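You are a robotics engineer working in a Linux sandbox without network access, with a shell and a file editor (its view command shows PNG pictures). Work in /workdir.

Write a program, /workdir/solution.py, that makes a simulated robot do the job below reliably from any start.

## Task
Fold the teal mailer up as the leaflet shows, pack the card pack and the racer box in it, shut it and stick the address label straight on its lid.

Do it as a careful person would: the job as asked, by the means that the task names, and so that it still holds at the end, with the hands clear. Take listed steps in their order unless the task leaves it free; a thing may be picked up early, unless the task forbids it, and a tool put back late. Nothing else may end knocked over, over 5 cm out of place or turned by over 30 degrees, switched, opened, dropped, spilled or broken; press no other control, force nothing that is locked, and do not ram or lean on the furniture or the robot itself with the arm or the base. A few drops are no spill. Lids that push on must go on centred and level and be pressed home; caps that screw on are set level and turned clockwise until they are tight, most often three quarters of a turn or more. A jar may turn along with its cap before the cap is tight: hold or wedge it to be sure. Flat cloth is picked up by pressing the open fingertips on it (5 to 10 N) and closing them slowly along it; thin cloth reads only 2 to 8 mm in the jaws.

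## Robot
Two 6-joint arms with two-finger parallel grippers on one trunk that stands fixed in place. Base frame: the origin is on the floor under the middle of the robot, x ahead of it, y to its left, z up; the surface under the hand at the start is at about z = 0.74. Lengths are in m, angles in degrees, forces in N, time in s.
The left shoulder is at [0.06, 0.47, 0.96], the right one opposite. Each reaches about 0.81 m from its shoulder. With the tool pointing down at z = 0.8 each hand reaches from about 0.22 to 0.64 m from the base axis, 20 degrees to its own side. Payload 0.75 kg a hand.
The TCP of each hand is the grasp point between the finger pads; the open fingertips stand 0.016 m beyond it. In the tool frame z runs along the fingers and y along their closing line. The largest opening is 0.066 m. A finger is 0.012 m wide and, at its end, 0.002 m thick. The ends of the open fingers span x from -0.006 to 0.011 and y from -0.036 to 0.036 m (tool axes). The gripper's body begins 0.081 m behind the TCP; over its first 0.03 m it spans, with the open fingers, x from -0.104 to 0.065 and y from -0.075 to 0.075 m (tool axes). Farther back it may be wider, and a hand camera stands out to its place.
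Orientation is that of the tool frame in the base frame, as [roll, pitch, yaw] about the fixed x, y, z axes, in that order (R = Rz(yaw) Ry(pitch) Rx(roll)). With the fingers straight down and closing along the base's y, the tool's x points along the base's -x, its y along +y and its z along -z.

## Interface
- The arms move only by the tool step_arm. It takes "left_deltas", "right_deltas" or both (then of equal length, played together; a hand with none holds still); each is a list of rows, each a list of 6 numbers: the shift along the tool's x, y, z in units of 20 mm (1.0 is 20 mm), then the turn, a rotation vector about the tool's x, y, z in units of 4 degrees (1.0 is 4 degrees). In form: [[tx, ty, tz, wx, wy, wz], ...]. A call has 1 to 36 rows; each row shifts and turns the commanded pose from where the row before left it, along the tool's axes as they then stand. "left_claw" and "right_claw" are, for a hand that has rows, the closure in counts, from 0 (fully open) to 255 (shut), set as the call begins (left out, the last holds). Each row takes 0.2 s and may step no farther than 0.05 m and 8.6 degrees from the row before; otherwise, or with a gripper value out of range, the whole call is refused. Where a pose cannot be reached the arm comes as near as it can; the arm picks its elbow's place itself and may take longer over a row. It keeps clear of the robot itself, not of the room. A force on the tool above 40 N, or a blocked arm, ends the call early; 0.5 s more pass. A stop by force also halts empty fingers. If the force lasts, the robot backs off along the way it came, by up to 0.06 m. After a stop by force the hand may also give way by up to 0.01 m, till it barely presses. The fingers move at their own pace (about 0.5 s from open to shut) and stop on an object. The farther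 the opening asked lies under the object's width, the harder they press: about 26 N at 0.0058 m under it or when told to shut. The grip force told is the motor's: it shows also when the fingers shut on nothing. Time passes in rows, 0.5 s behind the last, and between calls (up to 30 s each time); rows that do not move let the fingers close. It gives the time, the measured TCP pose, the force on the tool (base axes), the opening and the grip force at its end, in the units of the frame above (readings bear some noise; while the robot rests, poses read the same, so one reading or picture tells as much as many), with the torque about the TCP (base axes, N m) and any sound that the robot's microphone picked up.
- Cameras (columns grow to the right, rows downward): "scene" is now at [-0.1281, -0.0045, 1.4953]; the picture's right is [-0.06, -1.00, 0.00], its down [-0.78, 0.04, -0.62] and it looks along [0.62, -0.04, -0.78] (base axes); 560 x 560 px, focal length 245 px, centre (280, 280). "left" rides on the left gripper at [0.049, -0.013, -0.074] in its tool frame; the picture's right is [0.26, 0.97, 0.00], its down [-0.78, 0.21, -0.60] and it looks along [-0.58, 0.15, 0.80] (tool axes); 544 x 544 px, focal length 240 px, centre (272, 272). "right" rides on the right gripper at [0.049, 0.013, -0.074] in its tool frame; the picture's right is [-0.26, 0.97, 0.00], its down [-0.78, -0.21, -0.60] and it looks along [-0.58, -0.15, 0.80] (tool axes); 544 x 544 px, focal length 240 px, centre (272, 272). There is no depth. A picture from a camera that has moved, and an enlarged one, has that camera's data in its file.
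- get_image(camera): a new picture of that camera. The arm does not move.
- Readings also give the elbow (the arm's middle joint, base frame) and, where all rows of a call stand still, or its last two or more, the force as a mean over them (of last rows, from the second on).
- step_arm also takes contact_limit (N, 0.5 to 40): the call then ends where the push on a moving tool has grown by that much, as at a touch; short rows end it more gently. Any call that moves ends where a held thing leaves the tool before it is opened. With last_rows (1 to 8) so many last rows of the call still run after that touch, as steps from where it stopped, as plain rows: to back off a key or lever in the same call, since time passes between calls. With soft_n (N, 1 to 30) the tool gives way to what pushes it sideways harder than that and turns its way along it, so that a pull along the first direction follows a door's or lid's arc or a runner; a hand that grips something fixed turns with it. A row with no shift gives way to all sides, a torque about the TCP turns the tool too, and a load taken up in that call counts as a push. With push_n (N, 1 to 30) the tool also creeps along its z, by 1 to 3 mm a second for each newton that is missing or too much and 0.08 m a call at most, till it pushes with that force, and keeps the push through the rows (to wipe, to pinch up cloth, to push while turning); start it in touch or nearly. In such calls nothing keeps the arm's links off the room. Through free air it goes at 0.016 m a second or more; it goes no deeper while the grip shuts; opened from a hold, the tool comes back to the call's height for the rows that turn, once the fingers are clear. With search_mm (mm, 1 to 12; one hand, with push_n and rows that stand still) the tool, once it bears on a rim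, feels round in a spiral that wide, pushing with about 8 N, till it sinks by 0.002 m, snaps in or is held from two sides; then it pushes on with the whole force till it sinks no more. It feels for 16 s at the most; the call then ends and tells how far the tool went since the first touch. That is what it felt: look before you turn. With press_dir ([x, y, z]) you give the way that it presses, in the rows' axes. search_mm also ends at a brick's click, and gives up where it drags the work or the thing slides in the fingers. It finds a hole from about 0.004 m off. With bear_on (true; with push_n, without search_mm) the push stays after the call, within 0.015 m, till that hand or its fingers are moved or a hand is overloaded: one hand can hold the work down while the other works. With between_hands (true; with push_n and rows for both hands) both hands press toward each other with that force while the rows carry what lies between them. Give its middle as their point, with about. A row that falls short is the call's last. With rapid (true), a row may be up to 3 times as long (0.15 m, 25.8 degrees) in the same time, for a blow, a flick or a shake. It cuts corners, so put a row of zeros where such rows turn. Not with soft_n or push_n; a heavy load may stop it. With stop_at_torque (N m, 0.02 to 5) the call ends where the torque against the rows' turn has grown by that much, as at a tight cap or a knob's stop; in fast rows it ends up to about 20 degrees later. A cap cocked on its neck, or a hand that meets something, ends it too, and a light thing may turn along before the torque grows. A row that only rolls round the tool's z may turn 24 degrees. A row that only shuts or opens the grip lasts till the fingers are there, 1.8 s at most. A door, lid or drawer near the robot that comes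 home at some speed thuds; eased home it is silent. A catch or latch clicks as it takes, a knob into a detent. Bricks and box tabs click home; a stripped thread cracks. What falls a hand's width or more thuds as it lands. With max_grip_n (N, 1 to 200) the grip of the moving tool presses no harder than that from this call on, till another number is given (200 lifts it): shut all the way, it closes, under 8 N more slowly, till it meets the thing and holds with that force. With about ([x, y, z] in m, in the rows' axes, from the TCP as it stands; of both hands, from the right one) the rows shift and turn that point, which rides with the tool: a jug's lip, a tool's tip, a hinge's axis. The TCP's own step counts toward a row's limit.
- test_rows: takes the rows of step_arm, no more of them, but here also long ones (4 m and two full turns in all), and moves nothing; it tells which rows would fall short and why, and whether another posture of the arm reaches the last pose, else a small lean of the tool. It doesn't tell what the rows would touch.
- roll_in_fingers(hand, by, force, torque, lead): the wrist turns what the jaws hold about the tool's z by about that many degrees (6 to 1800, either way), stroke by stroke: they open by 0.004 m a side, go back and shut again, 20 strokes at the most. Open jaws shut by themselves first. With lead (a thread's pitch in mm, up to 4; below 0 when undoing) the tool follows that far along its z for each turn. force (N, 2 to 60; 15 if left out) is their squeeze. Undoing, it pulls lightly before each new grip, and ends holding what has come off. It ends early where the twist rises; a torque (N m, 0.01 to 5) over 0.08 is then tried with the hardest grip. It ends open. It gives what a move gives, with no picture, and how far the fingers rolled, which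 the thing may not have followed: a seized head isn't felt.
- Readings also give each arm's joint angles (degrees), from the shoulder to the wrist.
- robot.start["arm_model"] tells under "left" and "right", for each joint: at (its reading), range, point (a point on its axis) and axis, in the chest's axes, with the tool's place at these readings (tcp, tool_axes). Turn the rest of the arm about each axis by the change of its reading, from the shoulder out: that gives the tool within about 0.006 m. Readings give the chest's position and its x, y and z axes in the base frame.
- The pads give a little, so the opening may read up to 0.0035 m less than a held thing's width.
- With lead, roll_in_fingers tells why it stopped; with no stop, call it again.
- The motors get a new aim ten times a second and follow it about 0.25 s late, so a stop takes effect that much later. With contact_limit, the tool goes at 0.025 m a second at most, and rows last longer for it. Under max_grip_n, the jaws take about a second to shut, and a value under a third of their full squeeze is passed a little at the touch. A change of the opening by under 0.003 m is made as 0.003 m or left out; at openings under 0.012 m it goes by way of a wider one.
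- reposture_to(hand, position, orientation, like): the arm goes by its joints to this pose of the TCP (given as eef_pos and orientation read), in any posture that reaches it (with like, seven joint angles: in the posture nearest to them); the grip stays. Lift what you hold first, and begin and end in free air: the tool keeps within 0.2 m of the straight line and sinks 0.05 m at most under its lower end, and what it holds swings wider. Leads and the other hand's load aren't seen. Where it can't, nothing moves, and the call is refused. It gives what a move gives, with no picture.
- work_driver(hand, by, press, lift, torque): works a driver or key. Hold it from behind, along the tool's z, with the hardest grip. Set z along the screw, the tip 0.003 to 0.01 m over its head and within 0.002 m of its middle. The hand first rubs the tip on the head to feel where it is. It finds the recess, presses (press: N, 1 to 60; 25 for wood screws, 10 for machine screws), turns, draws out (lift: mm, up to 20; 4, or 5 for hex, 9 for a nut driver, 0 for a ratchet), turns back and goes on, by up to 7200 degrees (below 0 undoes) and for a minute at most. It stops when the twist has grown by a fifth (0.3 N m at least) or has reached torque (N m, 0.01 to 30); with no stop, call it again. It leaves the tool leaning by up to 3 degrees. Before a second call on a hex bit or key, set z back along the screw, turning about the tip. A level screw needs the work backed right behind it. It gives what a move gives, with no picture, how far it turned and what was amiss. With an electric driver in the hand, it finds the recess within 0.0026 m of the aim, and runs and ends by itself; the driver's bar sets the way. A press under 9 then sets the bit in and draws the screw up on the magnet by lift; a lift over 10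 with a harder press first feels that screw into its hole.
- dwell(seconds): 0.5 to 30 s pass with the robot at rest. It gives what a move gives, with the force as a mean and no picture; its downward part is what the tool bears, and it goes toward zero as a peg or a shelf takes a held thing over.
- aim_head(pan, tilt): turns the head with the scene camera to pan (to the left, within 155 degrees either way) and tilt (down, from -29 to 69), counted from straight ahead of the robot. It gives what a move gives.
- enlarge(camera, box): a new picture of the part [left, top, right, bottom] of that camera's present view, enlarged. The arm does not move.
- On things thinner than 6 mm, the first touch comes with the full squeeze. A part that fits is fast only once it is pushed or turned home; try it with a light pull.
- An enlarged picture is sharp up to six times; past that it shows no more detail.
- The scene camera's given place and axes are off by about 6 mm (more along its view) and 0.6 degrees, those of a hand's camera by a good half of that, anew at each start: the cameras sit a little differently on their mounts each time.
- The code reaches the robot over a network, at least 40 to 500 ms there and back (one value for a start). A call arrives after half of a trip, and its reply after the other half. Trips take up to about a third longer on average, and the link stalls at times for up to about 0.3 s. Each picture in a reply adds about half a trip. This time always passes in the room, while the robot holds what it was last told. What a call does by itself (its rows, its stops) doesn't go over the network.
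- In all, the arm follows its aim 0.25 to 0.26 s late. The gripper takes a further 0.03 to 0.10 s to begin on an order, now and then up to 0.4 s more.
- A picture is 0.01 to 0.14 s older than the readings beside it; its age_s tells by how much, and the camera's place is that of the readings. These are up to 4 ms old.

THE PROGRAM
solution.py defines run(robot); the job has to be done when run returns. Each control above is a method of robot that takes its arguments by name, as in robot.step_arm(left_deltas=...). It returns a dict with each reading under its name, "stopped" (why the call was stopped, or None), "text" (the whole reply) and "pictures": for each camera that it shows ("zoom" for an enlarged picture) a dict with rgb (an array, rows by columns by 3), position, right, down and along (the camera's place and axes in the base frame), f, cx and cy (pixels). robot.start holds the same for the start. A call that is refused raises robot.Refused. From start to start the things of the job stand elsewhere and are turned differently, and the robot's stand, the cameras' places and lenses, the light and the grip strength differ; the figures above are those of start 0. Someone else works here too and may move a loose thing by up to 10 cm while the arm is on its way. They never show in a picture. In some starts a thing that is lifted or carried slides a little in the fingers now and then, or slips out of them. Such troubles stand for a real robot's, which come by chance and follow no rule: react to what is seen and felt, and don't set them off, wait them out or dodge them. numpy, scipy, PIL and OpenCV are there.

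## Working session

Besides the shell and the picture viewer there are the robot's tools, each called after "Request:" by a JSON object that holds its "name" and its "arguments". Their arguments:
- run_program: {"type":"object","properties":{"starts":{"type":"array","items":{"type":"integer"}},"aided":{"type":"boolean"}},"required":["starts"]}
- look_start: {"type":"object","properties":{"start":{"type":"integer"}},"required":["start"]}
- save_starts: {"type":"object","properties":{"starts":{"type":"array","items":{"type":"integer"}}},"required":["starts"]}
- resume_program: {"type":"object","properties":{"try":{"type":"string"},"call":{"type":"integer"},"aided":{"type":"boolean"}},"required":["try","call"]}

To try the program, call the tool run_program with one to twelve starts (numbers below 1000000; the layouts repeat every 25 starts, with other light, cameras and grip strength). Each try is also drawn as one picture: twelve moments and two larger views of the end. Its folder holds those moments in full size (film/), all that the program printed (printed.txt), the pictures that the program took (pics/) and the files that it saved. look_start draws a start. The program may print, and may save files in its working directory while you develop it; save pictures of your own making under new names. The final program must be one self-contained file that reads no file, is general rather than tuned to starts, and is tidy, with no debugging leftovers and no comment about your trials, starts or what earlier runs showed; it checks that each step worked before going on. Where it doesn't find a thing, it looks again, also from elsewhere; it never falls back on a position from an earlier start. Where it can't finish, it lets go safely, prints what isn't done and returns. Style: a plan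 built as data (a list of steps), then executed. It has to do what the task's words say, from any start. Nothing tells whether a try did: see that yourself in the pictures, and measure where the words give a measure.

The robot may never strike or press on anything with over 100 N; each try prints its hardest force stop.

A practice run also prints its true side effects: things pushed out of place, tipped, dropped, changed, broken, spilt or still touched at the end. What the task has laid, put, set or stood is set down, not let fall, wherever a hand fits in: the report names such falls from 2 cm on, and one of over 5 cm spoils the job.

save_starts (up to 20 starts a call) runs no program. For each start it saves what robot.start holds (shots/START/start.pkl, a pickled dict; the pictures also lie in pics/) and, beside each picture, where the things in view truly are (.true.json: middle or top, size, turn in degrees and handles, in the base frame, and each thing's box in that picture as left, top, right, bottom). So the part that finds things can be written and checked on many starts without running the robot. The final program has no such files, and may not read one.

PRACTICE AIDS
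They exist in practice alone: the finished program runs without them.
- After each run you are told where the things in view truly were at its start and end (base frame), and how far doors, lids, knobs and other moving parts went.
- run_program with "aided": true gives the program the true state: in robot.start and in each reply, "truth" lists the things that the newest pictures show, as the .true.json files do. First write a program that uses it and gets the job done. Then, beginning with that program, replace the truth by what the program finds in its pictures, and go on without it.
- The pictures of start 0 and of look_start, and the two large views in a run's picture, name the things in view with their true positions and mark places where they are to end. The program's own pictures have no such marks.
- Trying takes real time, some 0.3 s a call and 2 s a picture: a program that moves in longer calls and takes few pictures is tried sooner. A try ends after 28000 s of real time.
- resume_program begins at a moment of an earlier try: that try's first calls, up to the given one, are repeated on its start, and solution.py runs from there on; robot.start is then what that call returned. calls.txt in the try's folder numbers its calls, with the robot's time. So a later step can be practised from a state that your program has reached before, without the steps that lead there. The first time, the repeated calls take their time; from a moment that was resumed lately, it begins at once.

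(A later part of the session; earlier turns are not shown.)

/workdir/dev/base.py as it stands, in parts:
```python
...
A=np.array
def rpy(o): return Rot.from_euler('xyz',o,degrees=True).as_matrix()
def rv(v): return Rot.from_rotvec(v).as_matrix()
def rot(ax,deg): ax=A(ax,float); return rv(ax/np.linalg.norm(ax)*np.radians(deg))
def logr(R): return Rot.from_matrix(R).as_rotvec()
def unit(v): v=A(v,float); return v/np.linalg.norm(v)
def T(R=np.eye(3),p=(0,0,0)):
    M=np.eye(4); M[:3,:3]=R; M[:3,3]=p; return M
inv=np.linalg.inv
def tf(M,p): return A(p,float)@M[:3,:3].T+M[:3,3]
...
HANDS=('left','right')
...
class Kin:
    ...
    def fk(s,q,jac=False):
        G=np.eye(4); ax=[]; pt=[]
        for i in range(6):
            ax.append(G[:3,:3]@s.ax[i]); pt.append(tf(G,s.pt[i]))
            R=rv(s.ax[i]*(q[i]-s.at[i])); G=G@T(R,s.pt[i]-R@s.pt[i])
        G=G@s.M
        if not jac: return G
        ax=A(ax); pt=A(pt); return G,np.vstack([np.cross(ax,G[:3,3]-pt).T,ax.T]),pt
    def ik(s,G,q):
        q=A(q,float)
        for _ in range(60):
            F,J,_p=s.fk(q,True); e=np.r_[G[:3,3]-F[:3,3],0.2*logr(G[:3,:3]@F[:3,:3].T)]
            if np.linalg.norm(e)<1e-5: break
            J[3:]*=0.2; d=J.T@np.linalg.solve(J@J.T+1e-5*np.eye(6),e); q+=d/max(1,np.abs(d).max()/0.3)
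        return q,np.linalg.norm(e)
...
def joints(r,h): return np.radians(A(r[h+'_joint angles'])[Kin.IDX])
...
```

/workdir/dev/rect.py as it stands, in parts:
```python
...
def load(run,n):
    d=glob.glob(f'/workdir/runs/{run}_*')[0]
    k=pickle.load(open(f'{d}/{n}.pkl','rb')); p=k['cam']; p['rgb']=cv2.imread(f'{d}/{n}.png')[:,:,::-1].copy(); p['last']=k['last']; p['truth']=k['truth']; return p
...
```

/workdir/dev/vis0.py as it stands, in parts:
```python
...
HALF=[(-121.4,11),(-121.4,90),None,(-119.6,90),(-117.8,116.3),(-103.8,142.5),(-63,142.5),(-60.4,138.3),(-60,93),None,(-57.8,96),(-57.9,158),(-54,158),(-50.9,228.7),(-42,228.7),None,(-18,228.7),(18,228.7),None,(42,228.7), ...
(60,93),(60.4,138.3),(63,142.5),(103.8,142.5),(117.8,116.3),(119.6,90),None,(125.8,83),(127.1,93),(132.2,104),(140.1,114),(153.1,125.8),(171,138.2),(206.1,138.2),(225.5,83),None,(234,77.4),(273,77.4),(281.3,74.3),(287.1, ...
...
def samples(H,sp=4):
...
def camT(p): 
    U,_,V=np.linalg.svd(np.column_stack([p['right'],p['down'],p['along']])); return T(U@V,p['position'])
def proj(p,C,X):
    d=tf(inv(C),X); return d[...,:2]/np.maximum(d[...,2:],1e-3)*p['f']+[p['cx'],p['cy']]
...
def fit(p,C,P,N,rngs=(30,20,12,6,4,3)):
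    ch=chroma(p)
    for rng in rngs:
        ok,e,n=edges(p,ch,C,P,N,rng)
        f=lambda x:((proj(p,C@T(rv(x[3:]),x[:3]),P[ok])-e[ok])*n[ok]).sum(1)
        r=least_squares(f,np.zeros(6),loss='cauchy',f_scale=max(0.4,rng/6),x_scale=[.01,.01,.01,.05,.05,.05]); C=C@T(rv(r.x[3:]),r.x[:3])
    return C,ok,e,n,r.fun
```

Request:
{"name": "run_program", "arguments": {"starts": [13,2], "aided": true}}

```text
start 13: the program ran to its end; ended at 301 s after 152 calls; force stops 0; side effects: none; picture: runs/021_start13/film.png
truly, at the start (base frame, m): teal mailer middle [0.348, 0.0, 0.741], turned -90.0 degrees; card pack middle [0.345, 0.323, 0.758], turned -6.0 degrees; teal mailer inside top [0.352, 0.0, 0.743], turned -90.0 degrees; racer box middle [0.365, 0.452, 0.76], turned -13.0 degrees; address label middle [0.278, -0.348, 0.815], turned -99.0 degrees; teal mailer right outer wall middle [0.347, -0.126, 0.741], turned to -0.0 degrees (shut 90.0, open 0.0); teal mailer left inner wall middle [0.348, 0.197, 0.741], turned to 0.0 degrees (shut 90.0, open 0.0); teal mailer right wall top middle [0.347, -0.162, 0.741], turned to 0.0 degrees (shut 90.0, open 0.0); teal mailer right front ear middle [0.26, -0.115, 0.741], turned to -0.0 degrees (shut 90.0, open 0.0); teal mailer left wall top middle [0.348, 0.162, 0.741], turned to 0.0 degrees (shut 90.0, open 0.0); teal mailer right back ear middle [0.435, -0.115, 0.741], turned to 0.0 degrees (shut 90.0, open 0.0); teal mailer right inner wall middle [0.347, -0.197, 0.741], turned to 0.0 degrees (shut 90.0, open 0.0); teal mailer left outer wall middle [0.348, 0.126, 0.741], turned to -0.0 degrees (shut 90.0, open 0.0); teal mailer front wall middle [0.259, 0.0, 0.741], turned to 0.0 degrees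 (shut 90.0, open 0.0); teal mailer back wall middle [0.437, 0.0, 0.741], turned to -0.0 degrees (shut 90.0, open 0.0); teal mailer left back ear middle [0.436, 0.115, 0.741], turned to 0.0 degrees (shut 90.0, open 0.0)
truly, at the end (base frame, m): teal mailer middle [0.348, 0.0, 0.741], turned -90.0 degrees; card pack middle [0.345, 0.323, 0.758], turned -6.0 degrees; teal mailer inside top [0.352, 0.0, 0.743], turned -90.0 degrees; racer box middle [0.365, 0.452, 0.76], turned -13.0 degrees; address label middle [0.278, -0.348, 0.815], turned -99.0 degrees; label feeder middle [0.319, -0.355, 0.777], turned -99.0 degrees; order board middle [0.355, 0.392, 0.744], turned -9.0 degrees; teal mailer right inner wall middle [0.347, -0.197, 0.741], turned to 0.0 degrees (shut 90.0, open 0.0); teal mailer left inner wall middle [0.348, 0.197, 0.741], turned to 0.0 degrees (shut 90.0, open 0.0); teal mailer right wall top middle [0.347, -0.162, 0.741], turned to 0.0 degrees (shut 90.0, open 0.0); teal mailer left wall top middle [0.348, 0.162, 0.741], turned to 0.0 degrees (shut 90.0, open 0.0); teal mailer right front ear middle [0.26, -0.115, 0.741], turned to -0.0 degrees (shut 90.0, open 0.0); teal mailer left front ear middle [0.26, 0.115, 0.741], turned to -0.0 degrees (shut 90.0, open 0.0); teal mailer right outer wall middle [0.347, -0.126, 0.741], turned to -0.0 degrees (shut 90.0, open 0.0); teal mailer left outer wall middle [0.348, 0.126, 0.741], turned to -0.0 degrees (shut 90.0, open 0.0); teal mailer right back ear middle [0.435, -0.115, 0.741], turned to 0.0 degrees (shut 90.0, open 0.0)
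truly, parts that move: teal mailer right outer wall turns from 90 (shut) to 0 (open) degrees: -0 at the start, -0 to -0 on the way, -0 at the end; teal mailer left inner wall turns from 90 (shut) to 0 (open) degrees: 0 at the start, 0 to 0 on the way, 0 at the end; teal mailer right wall top turns from 90 (shut) to 0 (open) degrees: 0 at the start, 0 to 0 on the way, 0 at the end; teal mailer right front ear turns from 90 (shut) to 0 (open) degrees: -0 at the start, -0 to -0 on the way, -0 at the end; teal mailer left wall top turns from 90 (shut) to 0 (open) degrees: 0 at the start, 0 to 0 on the way, 0 at the end; teal mailer right back ear turns from 90 (shut) to 0 (open) degrees: 0 at the start, 0 to 0 on the way, 0 at the end; teal mailer right inner wall turns from 90 (shut) to 0 (open) degrees: 0 at the start, 0 to 0 on the way, 0 at the end; teal mailer left outer wall turns from 90 (shut) to 0 (open) degrees: -0 at the start, -0 to -0 on the way, -0 at the end

start 2: the program ran to its end; ended at 290 s after 152 calls; force stops 0; side effects: none; picture: runs/021_start2/film.png
truly, at the start (base frame, m): teal mailer middle [0.329, 0.009, 0.741], turned -93.0 degrees; card pack middle [0.295, 0.363, 0.758], turned -115.0 degrees; teal mailer inside top [0.333, 0.009, 0.743], turned -93.0 degrees; racer box middle [0.41, 0.303, 0.76], turned -122.0 degrees; address label middle [0.252, -0.374, 0.815], turned -86.0 degrees; teal mailer left inner wall middle [0.338, 0.206, 0.741], turned to 0.0 degrees (shut 90.0, open 0.0); teal mailer left wall top middle [0.336, 0.171, 0.741], turned to 0.0 degrees (shut 90.0, open 0.0); teal mailer left outer wall middle [0.334, 0.135, 0.741], turned to -0.0 degrees (shut 90.0, open 0.0); teal mailer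 left back ear middle [0.421, 0.12, 0.741], turned to 0.0 degrees (shut 90.0, open 0.0); order board middle [0.357, 0.331, 0.744], turned -118.0 degrees; teal mailer left front ear middle [0.246, 0.128, 0.741], turned to -0.0 degrees (shut 90.0, open 0.0); teal mailer left lid wing middle [0.51, 0.107, 0.741], turned to 0.0 degrees (shut 90.0, open 0.0); teal mailer right outer wall middle [0.323, -0.117, 0.741], turned to -0.0 degrees (shut 90.0, open 0.0); teal mailer right wall top middle [0.321, -0.153, 0.741], turned to 0.0 degrees (shut 90.0, open 0.0); teal mailer right inner wall middle [0.32, -0.188, 0.741], turned to 0.0 degrees (shut 90.0, open 0.0); teal mailer back wall middle [0.418, 0.005, 0.741], turned to -0.0 degrees (shut 90.0, open 0.0)
truly, at the end (base frame, m): teal mailer middle [0.329, 0.009, 0.741], turned -93.0 degrees; card pack middle [0.295, 0.363, 0.758], turned -115.0 degrees; teal mailer inside top [0.333, 0.009, 0.743], turned -93.0 degrees; racer box middle [0.41, 0.303, 0.76], turned -122.0 degrees; address label middle [0.252, -0.374, 0.815], turned -86.0 degrees; label feeder middle [0.294, -0.371, 0.777], turned -86.0 degrees; order board middle [0.357, 0.331, 0.744], turned -118.0 degrees; teal mailer right inner wall middle [0.32, -0.188, 0.741], turned to 0.0 degrees (shut 90.0, open 0.0); teal mailer left inner wall middle [0.338, 0.206, 0.741], turned to 0.0 degrees (shut 90.0, open 0.0); teal mailer right wall top middle [0.321, -0.153, 0.741], turned to 0.0 degrees (shut 90.0, open 0.0); teal mailer left wall top middle [0.336, 0.171, 0.741], turned to 0.0 degrees (shut 90.0, open 0.0); teal mailer left front ear middle [0.246, 0.128, 0.741], turned to -0.0 degrees (shut 90.0, open 0.0); teal mailer right outer wall middle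 [0.323, -0.117, 0.741], turned to -0.0 degrees (shut 90.0, open 0.0); teal mailer left outer wall middle [0.334, 0.135, 0.741], turned to -0.0 degrees (shut 90.0, open 0.0); teal mailer right front ear middle [0.236, -0.102, 0.741], turned to -0.0 degrees (shut 90.0, open 0.0); teal mailer right back ear middle [0.411, -0.11, 0.741], turned to 0.0 degrees (shut 90.0, open 0.0)
truly, parts that move: teal mailer left inner wall turns from 90 (shut) to 0 (open) degrees: 0 at the start, 0 to 0 on the way, 0 at the end; teal mailer left wall top turns from 90 (shut) to 0 (open) degrees: 0 at the start, 0 to 0 on the way, 0 at the end; teal mailer left outer wall turns from 90 (shut) to 0 (open) degrees: -0 at the start, -0 to -0 on the way, -0 at the end; teal mailer left back ear turns from 90 (shut) to 0 (open) degrees: 0 at the start, 0 to 0 on the way, 0 at the end; teal mailer left front ear turns from 90 (shut) to 0 (open) degrees: -0 at the start, -0 to -0 on the way, -0 at the end; teal mailer left lid wing turns from 90 (shut) to 0 (open) degrees: 0 at the start, 0 to 0 on the way, 0 at the end; teal mailer right outer wall turns from 90 (shut) to 0 (open) degrees: -0 at the start, -0 to -0 on the way, -0 at the end; teal mailer right wall top turns from 90 (shut) to 0 (open) degrees: 0 at the start, 0 to 0 on the way, 0 at the end
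```

```bash
cd /workdir/dev; cat > fing.py <<'E'
from vis0 import *
def fverts(g,s):
    xc,a0,t0,a1,i1,o1,y0=g
    return A([[xc+k*a,s*(y0+y),z] for z,a,ys in ((16,a0,(0,t0)),(-24,a1,(i1,o1))) for k in(-1,1) for y in ys])/1000
def fsamples(p,X,g):
    P=[];Q=[]
    for s in (1,-1):
        V=fverts(g,s); u=proj(p,X,V); hull=cv2.convexHull(u.astype(np.float32),returnPoints=False)[:,0]
        for i,j in zip(hull,np.roll(hull,-1)):
            L=np.linalg.norm(u[i]-u[j])
            if min(i,j)<4 and L>12:
                for t in np.linspace(4/L,1-4/L,min(12,int(L/3))): P.append((s,i,j,t))
    return P
def fpoints(p,X,g,S):
    V={s:proj(p,X,fverts(g,s)) for s in(1,-1)}; a=A([V[s][i] for s,i,j,t in S]); b=A([V[s][j] for s,i,j,t in S]); t=A([x[3] for x in S])[:,None]
    d=(b-a)/np.linalg.norm(b-a,axis=1)[:,None]; return a+(b-a)*t,np.column_stack([d[:,1],-d[:,0]])
def fedges(im,u,n,rng):
    s=np.arange(-rng-3,rng+3.1,0.5); uv=u[:,None]+n[:,None]*s[None,:,None]
    v=map_coordinates(im,[uv[...,1]-0.5,uv[...,0]-0.5],order=1,mode='nearest')
    sc=(v[:,8:-4]-v[:,4:-8])*(v[:,:-12]<0.65*v[:,12:]); k=sc.argmax(1); r=np.arange(len(k))
    w=np.stack([v[r,k+j] for j in range(13)],1); f=(w-w[:,-1:])/(w[:,:1]-w[:,-1:]+1e-6)
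    return sc[r,k]>15,u+n*(s[k]+(np.clip(f,0,1).sum(1)-0.5)*0.5)[:,None]
G0=A([2.5,5.5,1.5,18.5,2.8,18,33])
def ffit(p,im,X,g):
    for rng in (25,15,8,4,3):
        S=fsamples(p,X,g); u,n=fpoints(p,X,g,S); ok,e=fedges(im,u,n,rng)
        def f(x): u,n=fpoints(p,T(p=x)@X,g,S); return ((u-e)*n).sum(1)[ok]
        r=least_squares(f,np.zeros(3),loss='cauchy',f_scale=max(0.5,rng/5),x_scale=0.001); X=T(p=r.x)@X
    return X,S,ok,e,r.fun
if __name__=='__main__':
    D=[]
    for s in range(25):
        st=pickle.load(open(f'../shots/{s}/start.pkl','rb'))
        for h in HANDS:
            p=st['pictures'][h]; G=T(rpy(st[h+'_orientation']),st[h+'_eef_pos']); D.append(dict(h=h,p=p,X=inv(G)@camT(p),im=p['rgb'].max(2).astype(np.float32)))
    Xn={h:T(Rot.from_matrix([d['X'][:3,:3] for d in D if d['h']==h]).mean().as_matrix(),np.mean([d['X'][:3,3] for d in D if d['h']==h],0)) for h in HANDS}
    print({h:(Xn[h][:3,3]*1000,Xn[h][:3,:3]) for h in HANDS})
    g=G0.copy()
    for it in range(3):
        for d in D: d['F'],d['S'],d['ok'],d['e'],d['r']=ffit(d['p'],d['im'],Xn[d['h']],g)
        E=[d for d in D if d['ok'].mean()>0.8 and np.median(abs(d['r']))<1.5]
        def f(x):
            gg=g.copy(); gg[1:6]=x[:5]; out=[]
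            for i,d in enumerate(E):
                u,n=fpoints(d['p'],T(p=x[5+3*i:8+3*i]/1000)@d['F'],gg,d['S']); out.append(((u-d['e'])*n).sum(1)[d['ok']])
            return np.concatenate(out)
        r=least_squares(f,np.r_[g[1:6],np.zeros(3*len(E))],loss='cauchy',f_scale=0.5,max_nfev=8); g[1:6]=r.x[:5]
        off=A([(d['F'][:3,3]-Xn[d['h']][:3,3])*1000+r.x[5+3*i:8+3*i] for i,d in enumerate(E)])
        print(len(E),g.round(2),np.median(abs(r.fun)),[(h,off[[d['h']==h for d in E]].mean(0).round(2)) for h in HANDS],off.std(0))
E
python3 fing.py
```

```text
{'left': (array([ 48.5897, -12.8178, -74.1448]), array([[ 0.2561, -0.7756, -0.5769],
       [ 0.9666,  0.2054,  0.1529],
       [-0.0001, -0.5968,  0.8024]])), 'right': (array([ 48.6505,  12.9009, -73.2884]), array([[-0.2559, -0.7758, -0.5767],
       [ 0.9667, -0.2055, -0.1526],
       [-0.0001, -0.5965,  0.8026]]))}
2 [ 2.5   4.29  1.96 18.01  3.64 17.21 33.  ] 0.15835626926164395 [('left', array([ 1.14,  2.07, -2.12])), ('right', array([nan, nan, nan]))] [1.5662 0.2746 1.9812]
15 [ 2.5   3.73  9.01 17.51  3.79 11.19 33.  ] 0.21855367463362413 [('left', array([ 1.96, -0.51, -2.83])), ('right', array([ 2.53,  1.41, -2.61]))] [2.26   2.1474 3.4925]
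48 [ 2.5   4.47  5.63 15.66  2.73 13.96 33.  ] 0.35855170506728573 [('left', array([ 0.16,  0.05, -0.13])), ('right', array([-0.32,  0.11, -1.08]))] [2.7066 2.2316 3.6929]/workdir/dev/fing.py:49: RuntimeWarning: Mean of empty slice.
  print(len(E),g.round(2),np.median(abs(r.fun)),[(h,off[[d['h']==h for d in E]].mean(0).round(2)) for h in HANDS],off.std(0))
numpy/_core/_methods.py:136: RuntimeWarning: invalid value encountered in divide
  ret = um.true_divide(
```

```bash
cd /workdir/dev; cat > t3.py <<'E'
from fing import *
out=[]
for h in HANDS:
    ps=[load('021_start13'[:3],f'{h}{i:02d}') for i in range(10)]; p=ps[0]
    im=np.max([q['rgb'].max(2) for q in ps],0).astype(np.float32); L=p['last']; X=inv(T(rpy(L[h+'_orientation']),L[h+'_eef_pos']))@camT(p)
    F,S,ok,e,r=ffit(p,im,X,G0); print((F-X)[:3,3]*1000,ok.mean(),np.median(abs(r)))
    v=cv2.cvtColor(cv2.resize(im,None,fx=4,fy=4,interpolation=cv2.INTER_CUBIC).clip(0,255).astype(np.uint8),cv2.COLOR_GRAY2BGR)
    u,n=fpoints(p,F,G0,S)
    for a,b,c,o in zip(u,n,e,ok):
        cv2.line(v,tuple((a*4).astype(int)),tuple(((a+b*3)*4).astype(int)),(0,0,255),1)
        if o: cv2.circle(v,tuple((c*4).astype(int)),2,(0,255,0),-1)
    out.append(v[700:1300,300:1900])
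cv2.imwrite('../v/a.png',np.vstack(out))
E
sed -i "s#d=glob.glob(f'/workdir/runs/{run}_\*')\[0\]#d=sorted(glob.glob(f'/workdir/runs/{run}*'))[0]#" rect.py; python3 t3.py
```

```text
[ 1.7494  1.209  11.8307] 0.65625 0.754601440108984
[-4.8317 -4.2811  2.0999] 0.6615384615384615 0.2037798301716721
```

View /workdir/v/a.png

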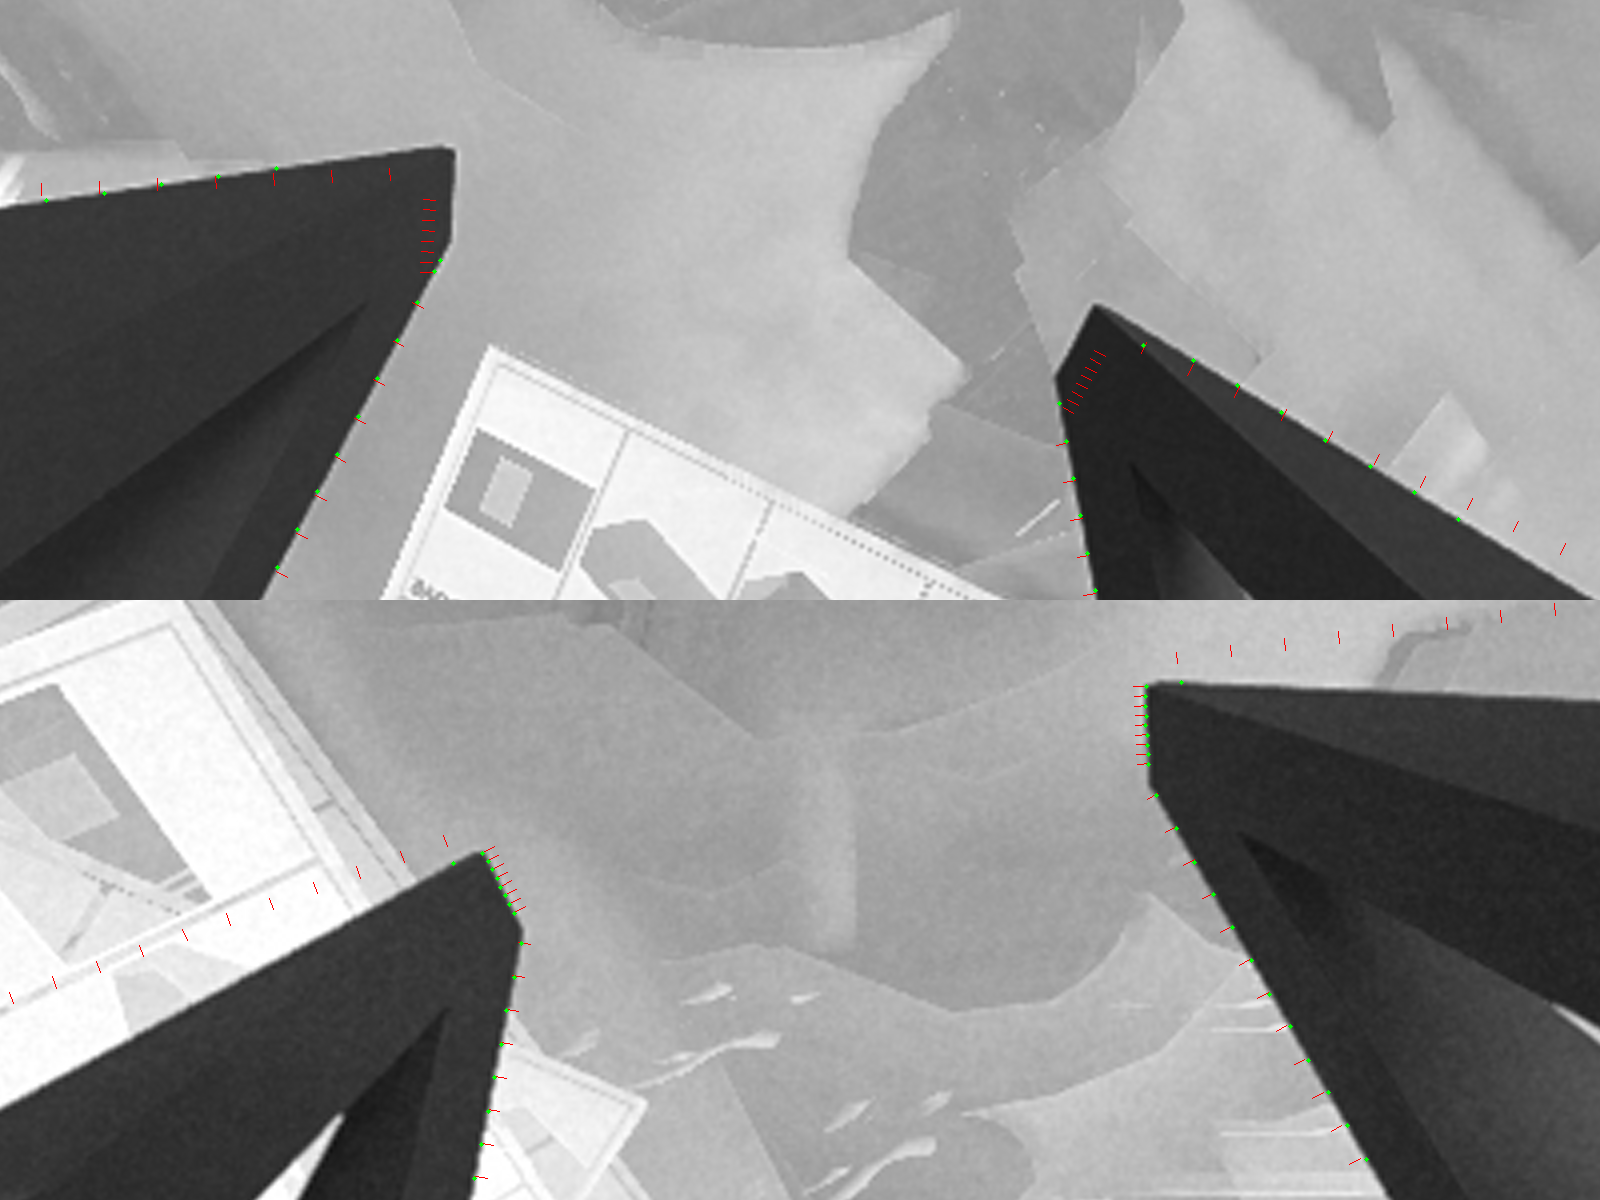

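```bash
cd /workdir/dev; cat > c4.py <<'E'
from vis0 import *
P,N,I=samples(HALF); obs=[]
for run in ('021_start13','021_start2'):
    am=pickle.load(open(f'../runs/{run}/am.pkl','rb'))
    for h in HANDS:
        K=Kin(am[h],A([0,0,0.96])); o=[]
        for i in range(36):
            p=load(run,f'{h}{i:02d}'); L=p['last']; m=p['truth'].get('teal mailer')
            if m: M=T(rot([0,0,1],m['yaw']+90),[*m['centre'][:2],0.74])
            G=T(rpy(L[h+'_orientation']),L[h+'_eef_pos']); q=K.ik(G,joints(L,h))[0]
            try: C,ok,e,n,r=fit(p,inv(M)@camT(p),P,N)
            except Exception as ex: o.append('x'); continue
            good=(abs(r)<0.5).sum(); o.append(f'{good}/{ok.sum()}')
            if good>50 and good>0.85*ok.sum(): obs.append(dict(run=run,h=h,i=i,K=K,q=q,G=G,X=inv(G)@camT(p),C=C,M=M,P=P[ok][abs(r)<0.5],e=e[ok][abs(r)<0.5],n=n[ok][abs(r)<0.5],f=p['f'],F=L[h+'_force']))
        print(run,h,*o)
pickle.dump(obs,open('obs3.pkl','wb'))
E
python3 c4.py; cat > c5.py <<'E'
from vis0 import *
obs=pickle.load(open('obs3.pkl','rb'))
def gravity(K,q):
    F,J,pt=K.fk(q,True); ax=J[3:].T
    coms=[((pt[1]+pt[2])/2,0.8,1),((pt[2]+pt[3])/2,0.45,2),((pt[3]+pt[4])/2,0.4,3),((pt[4]+pt[5])/2,0.15,4),(tf(F,[-0.012,0,-0.1]),0.7,5)]
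    return A([sum(np.cross(c-pt[j],[0,0,-9.8*m])@ax[j] for c,m,l in coms if l>=j) for j in range(6)])
for run in ('021_start13','021_start2'):
  for h in HANDS:
    O=[o for o in obs if o['run']==run and o['h']==h]; K=O[0]['K']; M=O[0]['M']
    X=T(Rot.from_matrix([o['X'][:3,:3] for o in O]).mean().as_matrix(),np.mean([o['X'][:3,3] for o in O],0)); tipc=tf(inv(X),[0,0,0.016])
    qm=np.mean([o['q'] for o in O],0)
    for o in O: o['g']=gravity(K,o['q'])
    print(run,h,len(O),np.std([o['X'][:3,3] for o in O],0)*1000)
    def res(x,mode):
        out=[]
        for o in O:
            dq=x[:6]+(x[18:24]*o['g'] if 'g' in mode else 0)+(x[24:30]*(o['q']-qm) if 'l' in mode else 0)+(x[30:36]*np.tanh(o['g']*30) if 'b' in mode else 0)
            B=T(rv([x[16],x[17],0]),A([0.3,0,0.74])-rv([x[16],x[17],0])@[0.3,0,0.74]) if 't' in mode else np.eye(4)
            C=inv(M@T(rv([0,0,x[12]]),[x[13],x[14],x[15]]))@B@K.fk(o['q']+dq)@T(p=x[9:12])@X@T(rv(x[6:9]))
            out.append(np.r_[(tf(C,tipc)-tf(o['C'],tipc))*1000,np.degrees(logr(C[:3,:3]@o['C'][:3,:3].T))*2])
        return A(out)
    for mode in ('','t','g','l','b','tglb'):
        sig=np.r_[[0.05]*6,[0.01]*3,[0.004]*3,0.01,0.001,0.001,0.001,0.01,0.01,[0.02]*6,[0.02]*6,[0.01]*6]
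        r=least_squares(lambda x:np.r_[res(x,mode).ravel(),x/sig*0.5],np.zeros(36),x_scale=sig,loss='soft_l1',max_nfev=12); R=res(r.x,mode); x=r.x
        print(f' {mode:5s}','rms',np.sqrt((R**2).mean(0)).round(2),'dq',np.degrees(x[:6]).round(1),'cam',np.degrees(x[6:9]).round(1),(x[9:12]*1000).round(1),'M',(x[13:16]*1000).round(1),*(['t',np.degrees(x[16:18]).round(2)] if 't'==mode else []),*(['g',np.degrees(x[18:24]).round(2)] if 'g'==mode else []),*(['l',(x[24:30]*100).round(1)] if 'l'==mode else []),*(['b',np.degrees(x[30:36]).round(2)] if 'b'==mode else []))
E
python3 c5.py
```

```text
021_start13 left 152/161 190/204 163/184 132/138 130/137 97/103 173/188 139/148 143/148 109/117 259/266 143/171 140/154 179/219 175/185 76/79 228/253 156/176 176/178 82/88 129/133 124/130 116/130 93/102 107/122 184/202 74/86 72/74 282/301 174/181 141/153 168/174 186/199 93/102 213/242 105/113
021_start13 right 145/150 189/211 180/191 180/187 216/228 133/145 127/136 79/83 164/186 101/112 149/168 86/88 151/159 200/218 90/93 158/164 151/159 88/90 145/146 160/177 206/219 115/126 131/147 165/171 159/174 146/153 91/94 184/198 103/105 93/98 170/178 166/172 68/84 179/198 204/217 142/154
021_start2 left 137/145 194/207 147/164 121/129 123/133 92/101 168/188 142/156 111/121 99/109 196/205 105/121 133/151 101/110 188/223 89/95 237/262 140/169 156/160 55/58 132/136 117/135 113/132 74/79 93/109 147/165 64/74 49/51 221/241 161/169 142/152 141/157 66/69 96/104 178/208 116/183
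021_start2 right 225/247 139/168 9/17 99/120 203/213 203/208 187/190 124/130 139/151 72/75 56/63 168/180 90/102 77/86 156/184 68/71 153/161 195/207 168/214 68/74 139/148 105/106 63/74 54/57 72/77 147/162 114/119 116/126 166/182 94/108 143/156 152/159 159/169 141/153 101/103 188/202
021_start13 left 34 [0.2724 0.2535 0.1231]
       rms [0.38 0.47 0.65 0.26 0.29 0.26] dq [-0.2 -0.3  0.5  0.4 -0.6 -0.1] cam [-0.  0. -0.] [3.4 1.  3.8] M [ 0.1 -0.  -0.4]
 t     rms [0.37 0.42 0.41 0.26 0.28 0.24] dq [-0.3 -0.2  0.5  0.6 -0.6 -0.1] cam [ 0. -0. -0.] [3.3 1.  3.6] M [ 0.1 -0.2  0.1] t [ 0.17 -0.26]
 g     rms [0.38 0.46 0.65 0.26 0.29 0.26] dq [-0.2 -0.2  0.5  0.4 -0.6 -0. ] cam [-0.  0. -0.] [3.4 1.  3.6] M [ 0.1 -0.2 -0.4] g [ 0.   -0.01 -0.01 -0.16 -0.   -0.17]
 l     rms [0.4  0.46 0.63 0.26 0.28 0.25] dq [-0.2 -0.2  0.4  0.4 -0.6 -0.1] cam [-0. -0. -0.] [3.4 1.  3.5] M [ 0.3 -0.4 -0.5] l [-0.2  0.   0.1  0.1  0.1  0. ]
 b     rms [0.37 0.45 0.65 0.26 0.29 0.26] dq [-0.2 -0.3  0.5  0.4 -0.6 -0. ] cam [-0.  0. -0.] [3.4 1.  3.7] M [ 0.1 -0.1 -0.3] b [ 0.   -0.01  0.02 -0.04  0.01 -0.05]
 tglb  rms [0.34 0.44 0.41 0.25 0.27 0.24] dq [-0.3 -0.   0.2  0.6 -0.6 -0.1] cam [ 0. -0. -0.] [3.3 1.  3.4] M [ 0.3 -0.6  0. ]
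021_start13 right 35 [0.4353 0.438  0.2406]
       rms [0.36 0.45 0.49 0.36 0.22 0.24] dq [-0.7 -0.1 -0.4  3.5 -0.5  0.3] cam [0.2 0.  0.1] [-2.6 -3.9  1.9] M [1.4 4.9 0.4]
 t     rms [0.35 0.44 0.52 0.32 0.2  0.23] dq [-0.7 -0.1 -0.3  3.4 -0.5  0.2] cam [ 0.2 -0.   0.1] [-2.7 -3.9  1.9] M [ 1.4  4.5 -0.2] t [0.14 0.05]
 g     rms [0.33 0.47 0.44 0.34 0.22 0.24] dq [-0.7 -0.5 -0.   3.5 -0.5  0.2] cam [0.2 0.  0.1] [-2.6 -4.   1.5] M [1.4 4.6 1.4] g [ 0.    0.04 -0.09 -0.17 -0.08  0.08]
 l     rms [0.32 0.48 0.42 0.36 0.21 0.24] dq [-0.7 -0.3 -0.2  3.5 -0.5  0.3] cam [0.2 0.  0.1] [-2.6 -4.   1.8] M [1.4 4.2 1.5] l [0.2 0.5 0.2 0.1 0.1 0. ]
 b     rms [0.35 0.44 0.48 0.36 0.22 0.25] dq [-0.7 -0.1 -0.4  3.5 -0.5  0.3] cam [0.2 0.  0.1] [-2.6 -3.9  1.7] M [1.4 4.9 0.5] b [ 0.   -0.   -0.01 -0.04 -0.03 -0.  ]
 tglb  rms [0.25 0.48 0.48 0.36 0.22 0.21] dq [-0.8 -0.2  0.4  3.4 -0.4  0.2] cam [ 0.2 -0.   0.1] [-2.6 -3.9  1.6] M [0.9 1.5 0.1]
021_start2 left 32 [0.3053 0.2258 0.283 ]
       rms [0.54 0.58 1.02 0.42 0.37 0.29] dq [-1.2  0.1  0.2  1.   2.4 -0.6] cam [ 0.  -0.1 -0.2] [ 3.2  4.4 -0.6] M [-1.7  2.1 -0.9]
 t     rms [0.45 0.44 0.61 0.36 0.32 0.27] dq [-1.4  0.2  0.1  1.4  2.5 -0.6] cam [ 0.1 -0.1 -0.2] [ 3.   4.4 -0.9] M [-1.4  1.4  0.2] t [ 0.34 -0.45]
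 g     rms [0.52 0.6  1.02 0.4  0.36 0.3 ] dq [-1.2  0.4  0.1  1.   2.3 -0.6] cam [ 0.  -0.1 -0.2] [ 3.2  4.4 -1. ] M [-1.6  1.9 -1.1] g [ 0.   -0.02  0.03 -0.26 -0.22 -0.17]
 l     rms [0.56 0.56 1.01 0.41 0.36 0.29] dq [-1.2  0.4 -0.1  1.   2.3 -0.6] cam [ 0.  -0.1 -0.2] [ 3.1  4.4 -1.2] M [-1.2  1.3 -1.5] l [-0.4 -0.2  0.2  0.2  0.2  0. ]
 b     rms [0.54 0.58 1.02 0.41 0.36 0.3 ] dq [-1.2  0.1  0.2  1.   2.4 -0.6] cam [ 0.  -0.1 -0.2] [ 3.2  4.4 -0.8] M [-1.7  2.1 -0.7] b [ 0.    0.    0.01 -0.03 -0.02 -0.07]
 tglb  rms [0.42 0.44 0.58 0.36 0.28 0.28] dq [-1.4  0.8 -0.4  1.4  2.5 -0.6] cam [ 0.1 -0.1 -0.2] [ 2.9  4.4 -1.6] M [-0.6  0.3  0.2]
021_start2 right 31 [0.4611 0.3775 0.2143]
       rms [0.48 0.55 0.83 0.36 0.42 0.28] dq [ 0.4 -0.   0.2  1.8 -3.6 -3.7] cam [ 0.  -0.  -0.2] [ 2.3  1.6 -7.9] M [ 1.1  7.  -0. ]
 t     rms [0.49 0.59 0.54 0.39 0.43 0.3 ] dq [ 0.1  0.1  0.3  2.  -3.6 -3.7] cam [ 0.   0.  -0.2] [ 2.5  1.5 -8.4] M [ 2.7  4.9 -1. ] t [-0.  -0.4]
 g     rms [0.43 0.51 0.78 0.36 0.42 0.28] dq [ 0.3  0.6 -0.1  1.8 -3.5 -3.6] cam [ 0.  -0.  -0.2] [ 2.4  1.6 -8.6] M [ 2.8  7.1 -0.4] g [ 0.   -0.04 -0.01 -0.34 -0.64  0.03]
 l     rms [0.51 0.66 0.9  0.39 0.43 0.27] dq [ 0.1 -0.5  0.9  1.8 -3.7 -3.7] cam [-0.1 -0.  -0.2] [ 2.5  1.6 -7.9] M [2.1 3.5 0.8] l [ 0.4 -0.2 -0.2  0.   0.5 -0. ]
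 b     rms [0.47 0.54 0.84 0.35 0.41 0.28] dq [ 0.4 -0.   0.2  1.8 -3.6 -3.6] cam [ 0.  -0.  -0.2] [ 2.3  1.6 -8.1] M [1.2 7.  0.2] b [ 0.   -0.    0.01 -0.02 -0.07  0.01]
 tglb  rms [0.41 0.52 0.51 0.4  0.38 0.28] dq [ 0.2  0.4  0.6  2.  -3.6 -3.6] cam [-0.   0.  -0.2] [ 2.6  1.6 -8.7] M [ 2.1  5.2 -0.3]
```

```bash
cd /workdir/dev; cat > fing.py <<'E'
from vis0 import *
def tip_corners(im,p,X):
    """Pixel places of the two corners of each open fingertip in a picture with a bright background."""
    out=[]
    for s in (1,-1):
        a,b,c=proj(p,X,A([[8,33*s,16],[-3,33*s,16],[2.5,36*s,-4]])/1000); mid=(a+b)/2
        x0,y0=(mid-60).astype(int); w=cv2.resize(im[y0:y0+120,x0:x0+120],None,fx=4,fy=4,interpolation=cv2.INTER_CUBIC)
        dark=np.percentile(w,8); m=(w<(dark+np.percentile(w,55))/2).astype(np.uint8)
        cs=cv2.findContours(m,cv2.RETR_EXTERNAL,cv2.CHAIN_APPROX_NONE)[0]; C=(max(cs,key=cv2.contourArea)[:,0]+0.5)/4+[x0,y0]
        d=unit(b-a); n=A([d[1],-d[0]]); n*=np.sign(n@(mid-c)); L=np.linalg.norm(b-a)
        lo=C[np.argmax(C@(n+0.3*d))]; hi=C[np.argmax(C@(n-0.6*d))]
        def line(sel):
            Q=C[sel]; v=np.linalg.svd(Q-Q.mean(0),full_matrices=False)[2][1]; return np.r_[v,-v@Q.mean(0)]
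        t=(C-hi)@d; depth=((lo+hi)/2-C)@n; side=(C-(lo+hi)/2)@d
        end=line((t>0.2*L)&(t<0.8*L)&(depth<4))
        for k,sg in ((hi,-1),(lo,1)):
            r=np.linalg.norm(C-k,axis=1); x=np.cross(end,line((r>6)&(r<28)&(depth>3)&(side*sg>0))); out.append(x[:2]/x[2])
    return A(out)
if __name__=='__main__':
    fitted={('021_start13','left'):([0,0,0],[3.3,1,3.6]),('021_start13','right'):([.2,0,.1],[-2.7,-3.9,1.9]),('021_start2','left'):([.1,-.1,-.2],[3,4.4,-.9]),('021_start2','right'):([0,0,-.2],[2.5,1.5,-8.4])}
    obs=pickle.load(open('obs3.pkl','rb')); R=[]
    for (run,h),(r,t) in fitted.items():
        O=[o for o in obs if o['run']==run and o['h']==h]; X=T(Rot.from_matrix([o['X'][:3,:3] for o in O]).mean().as_matrix(),np.mean([o['X'][:3,3] for o in O],0))
        ps=[load(run,f'{h}{i:02d}') for i in range(10)]; p=ps[0]; im=np.max([q['rgb'].max(2) for q in ps],0).astype(np.float32)
        u=tip_corners(im,p,X); Xt=T(p=A(t)/1000)@X@T(rv(np.radians(r)))
        d=np.c_[(u-272)/p['f'],np.ones(4)]@Xt[:3,:3].T; P=Xt[:3,3]+d*((0.016-Xt[2,3])/d[:,2])[:,None]
        print(run,h,(P[:,:2]*1000).round(1).tolist())
E
python3 fing.py
```

```text
021_start13 left [[8.9, 33.1], [-1.4, 33.0], [9.4, -33.0], [-1.1, -33.1]]
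021_start13 right [[8.8, 33.2], [-1.7, 33.3], [8.8, -33.1], [-1.6, -33.2]]
021_start2 left [[9.0, 33.2], [-1.6, 33.1], [9.4, -33.1], [-0.7, -32.8]]
021_start2 right [[8.5, 33.5], [-2.3, 33.5], [8.5, -33.6], [-1.7, -33.7]]
```

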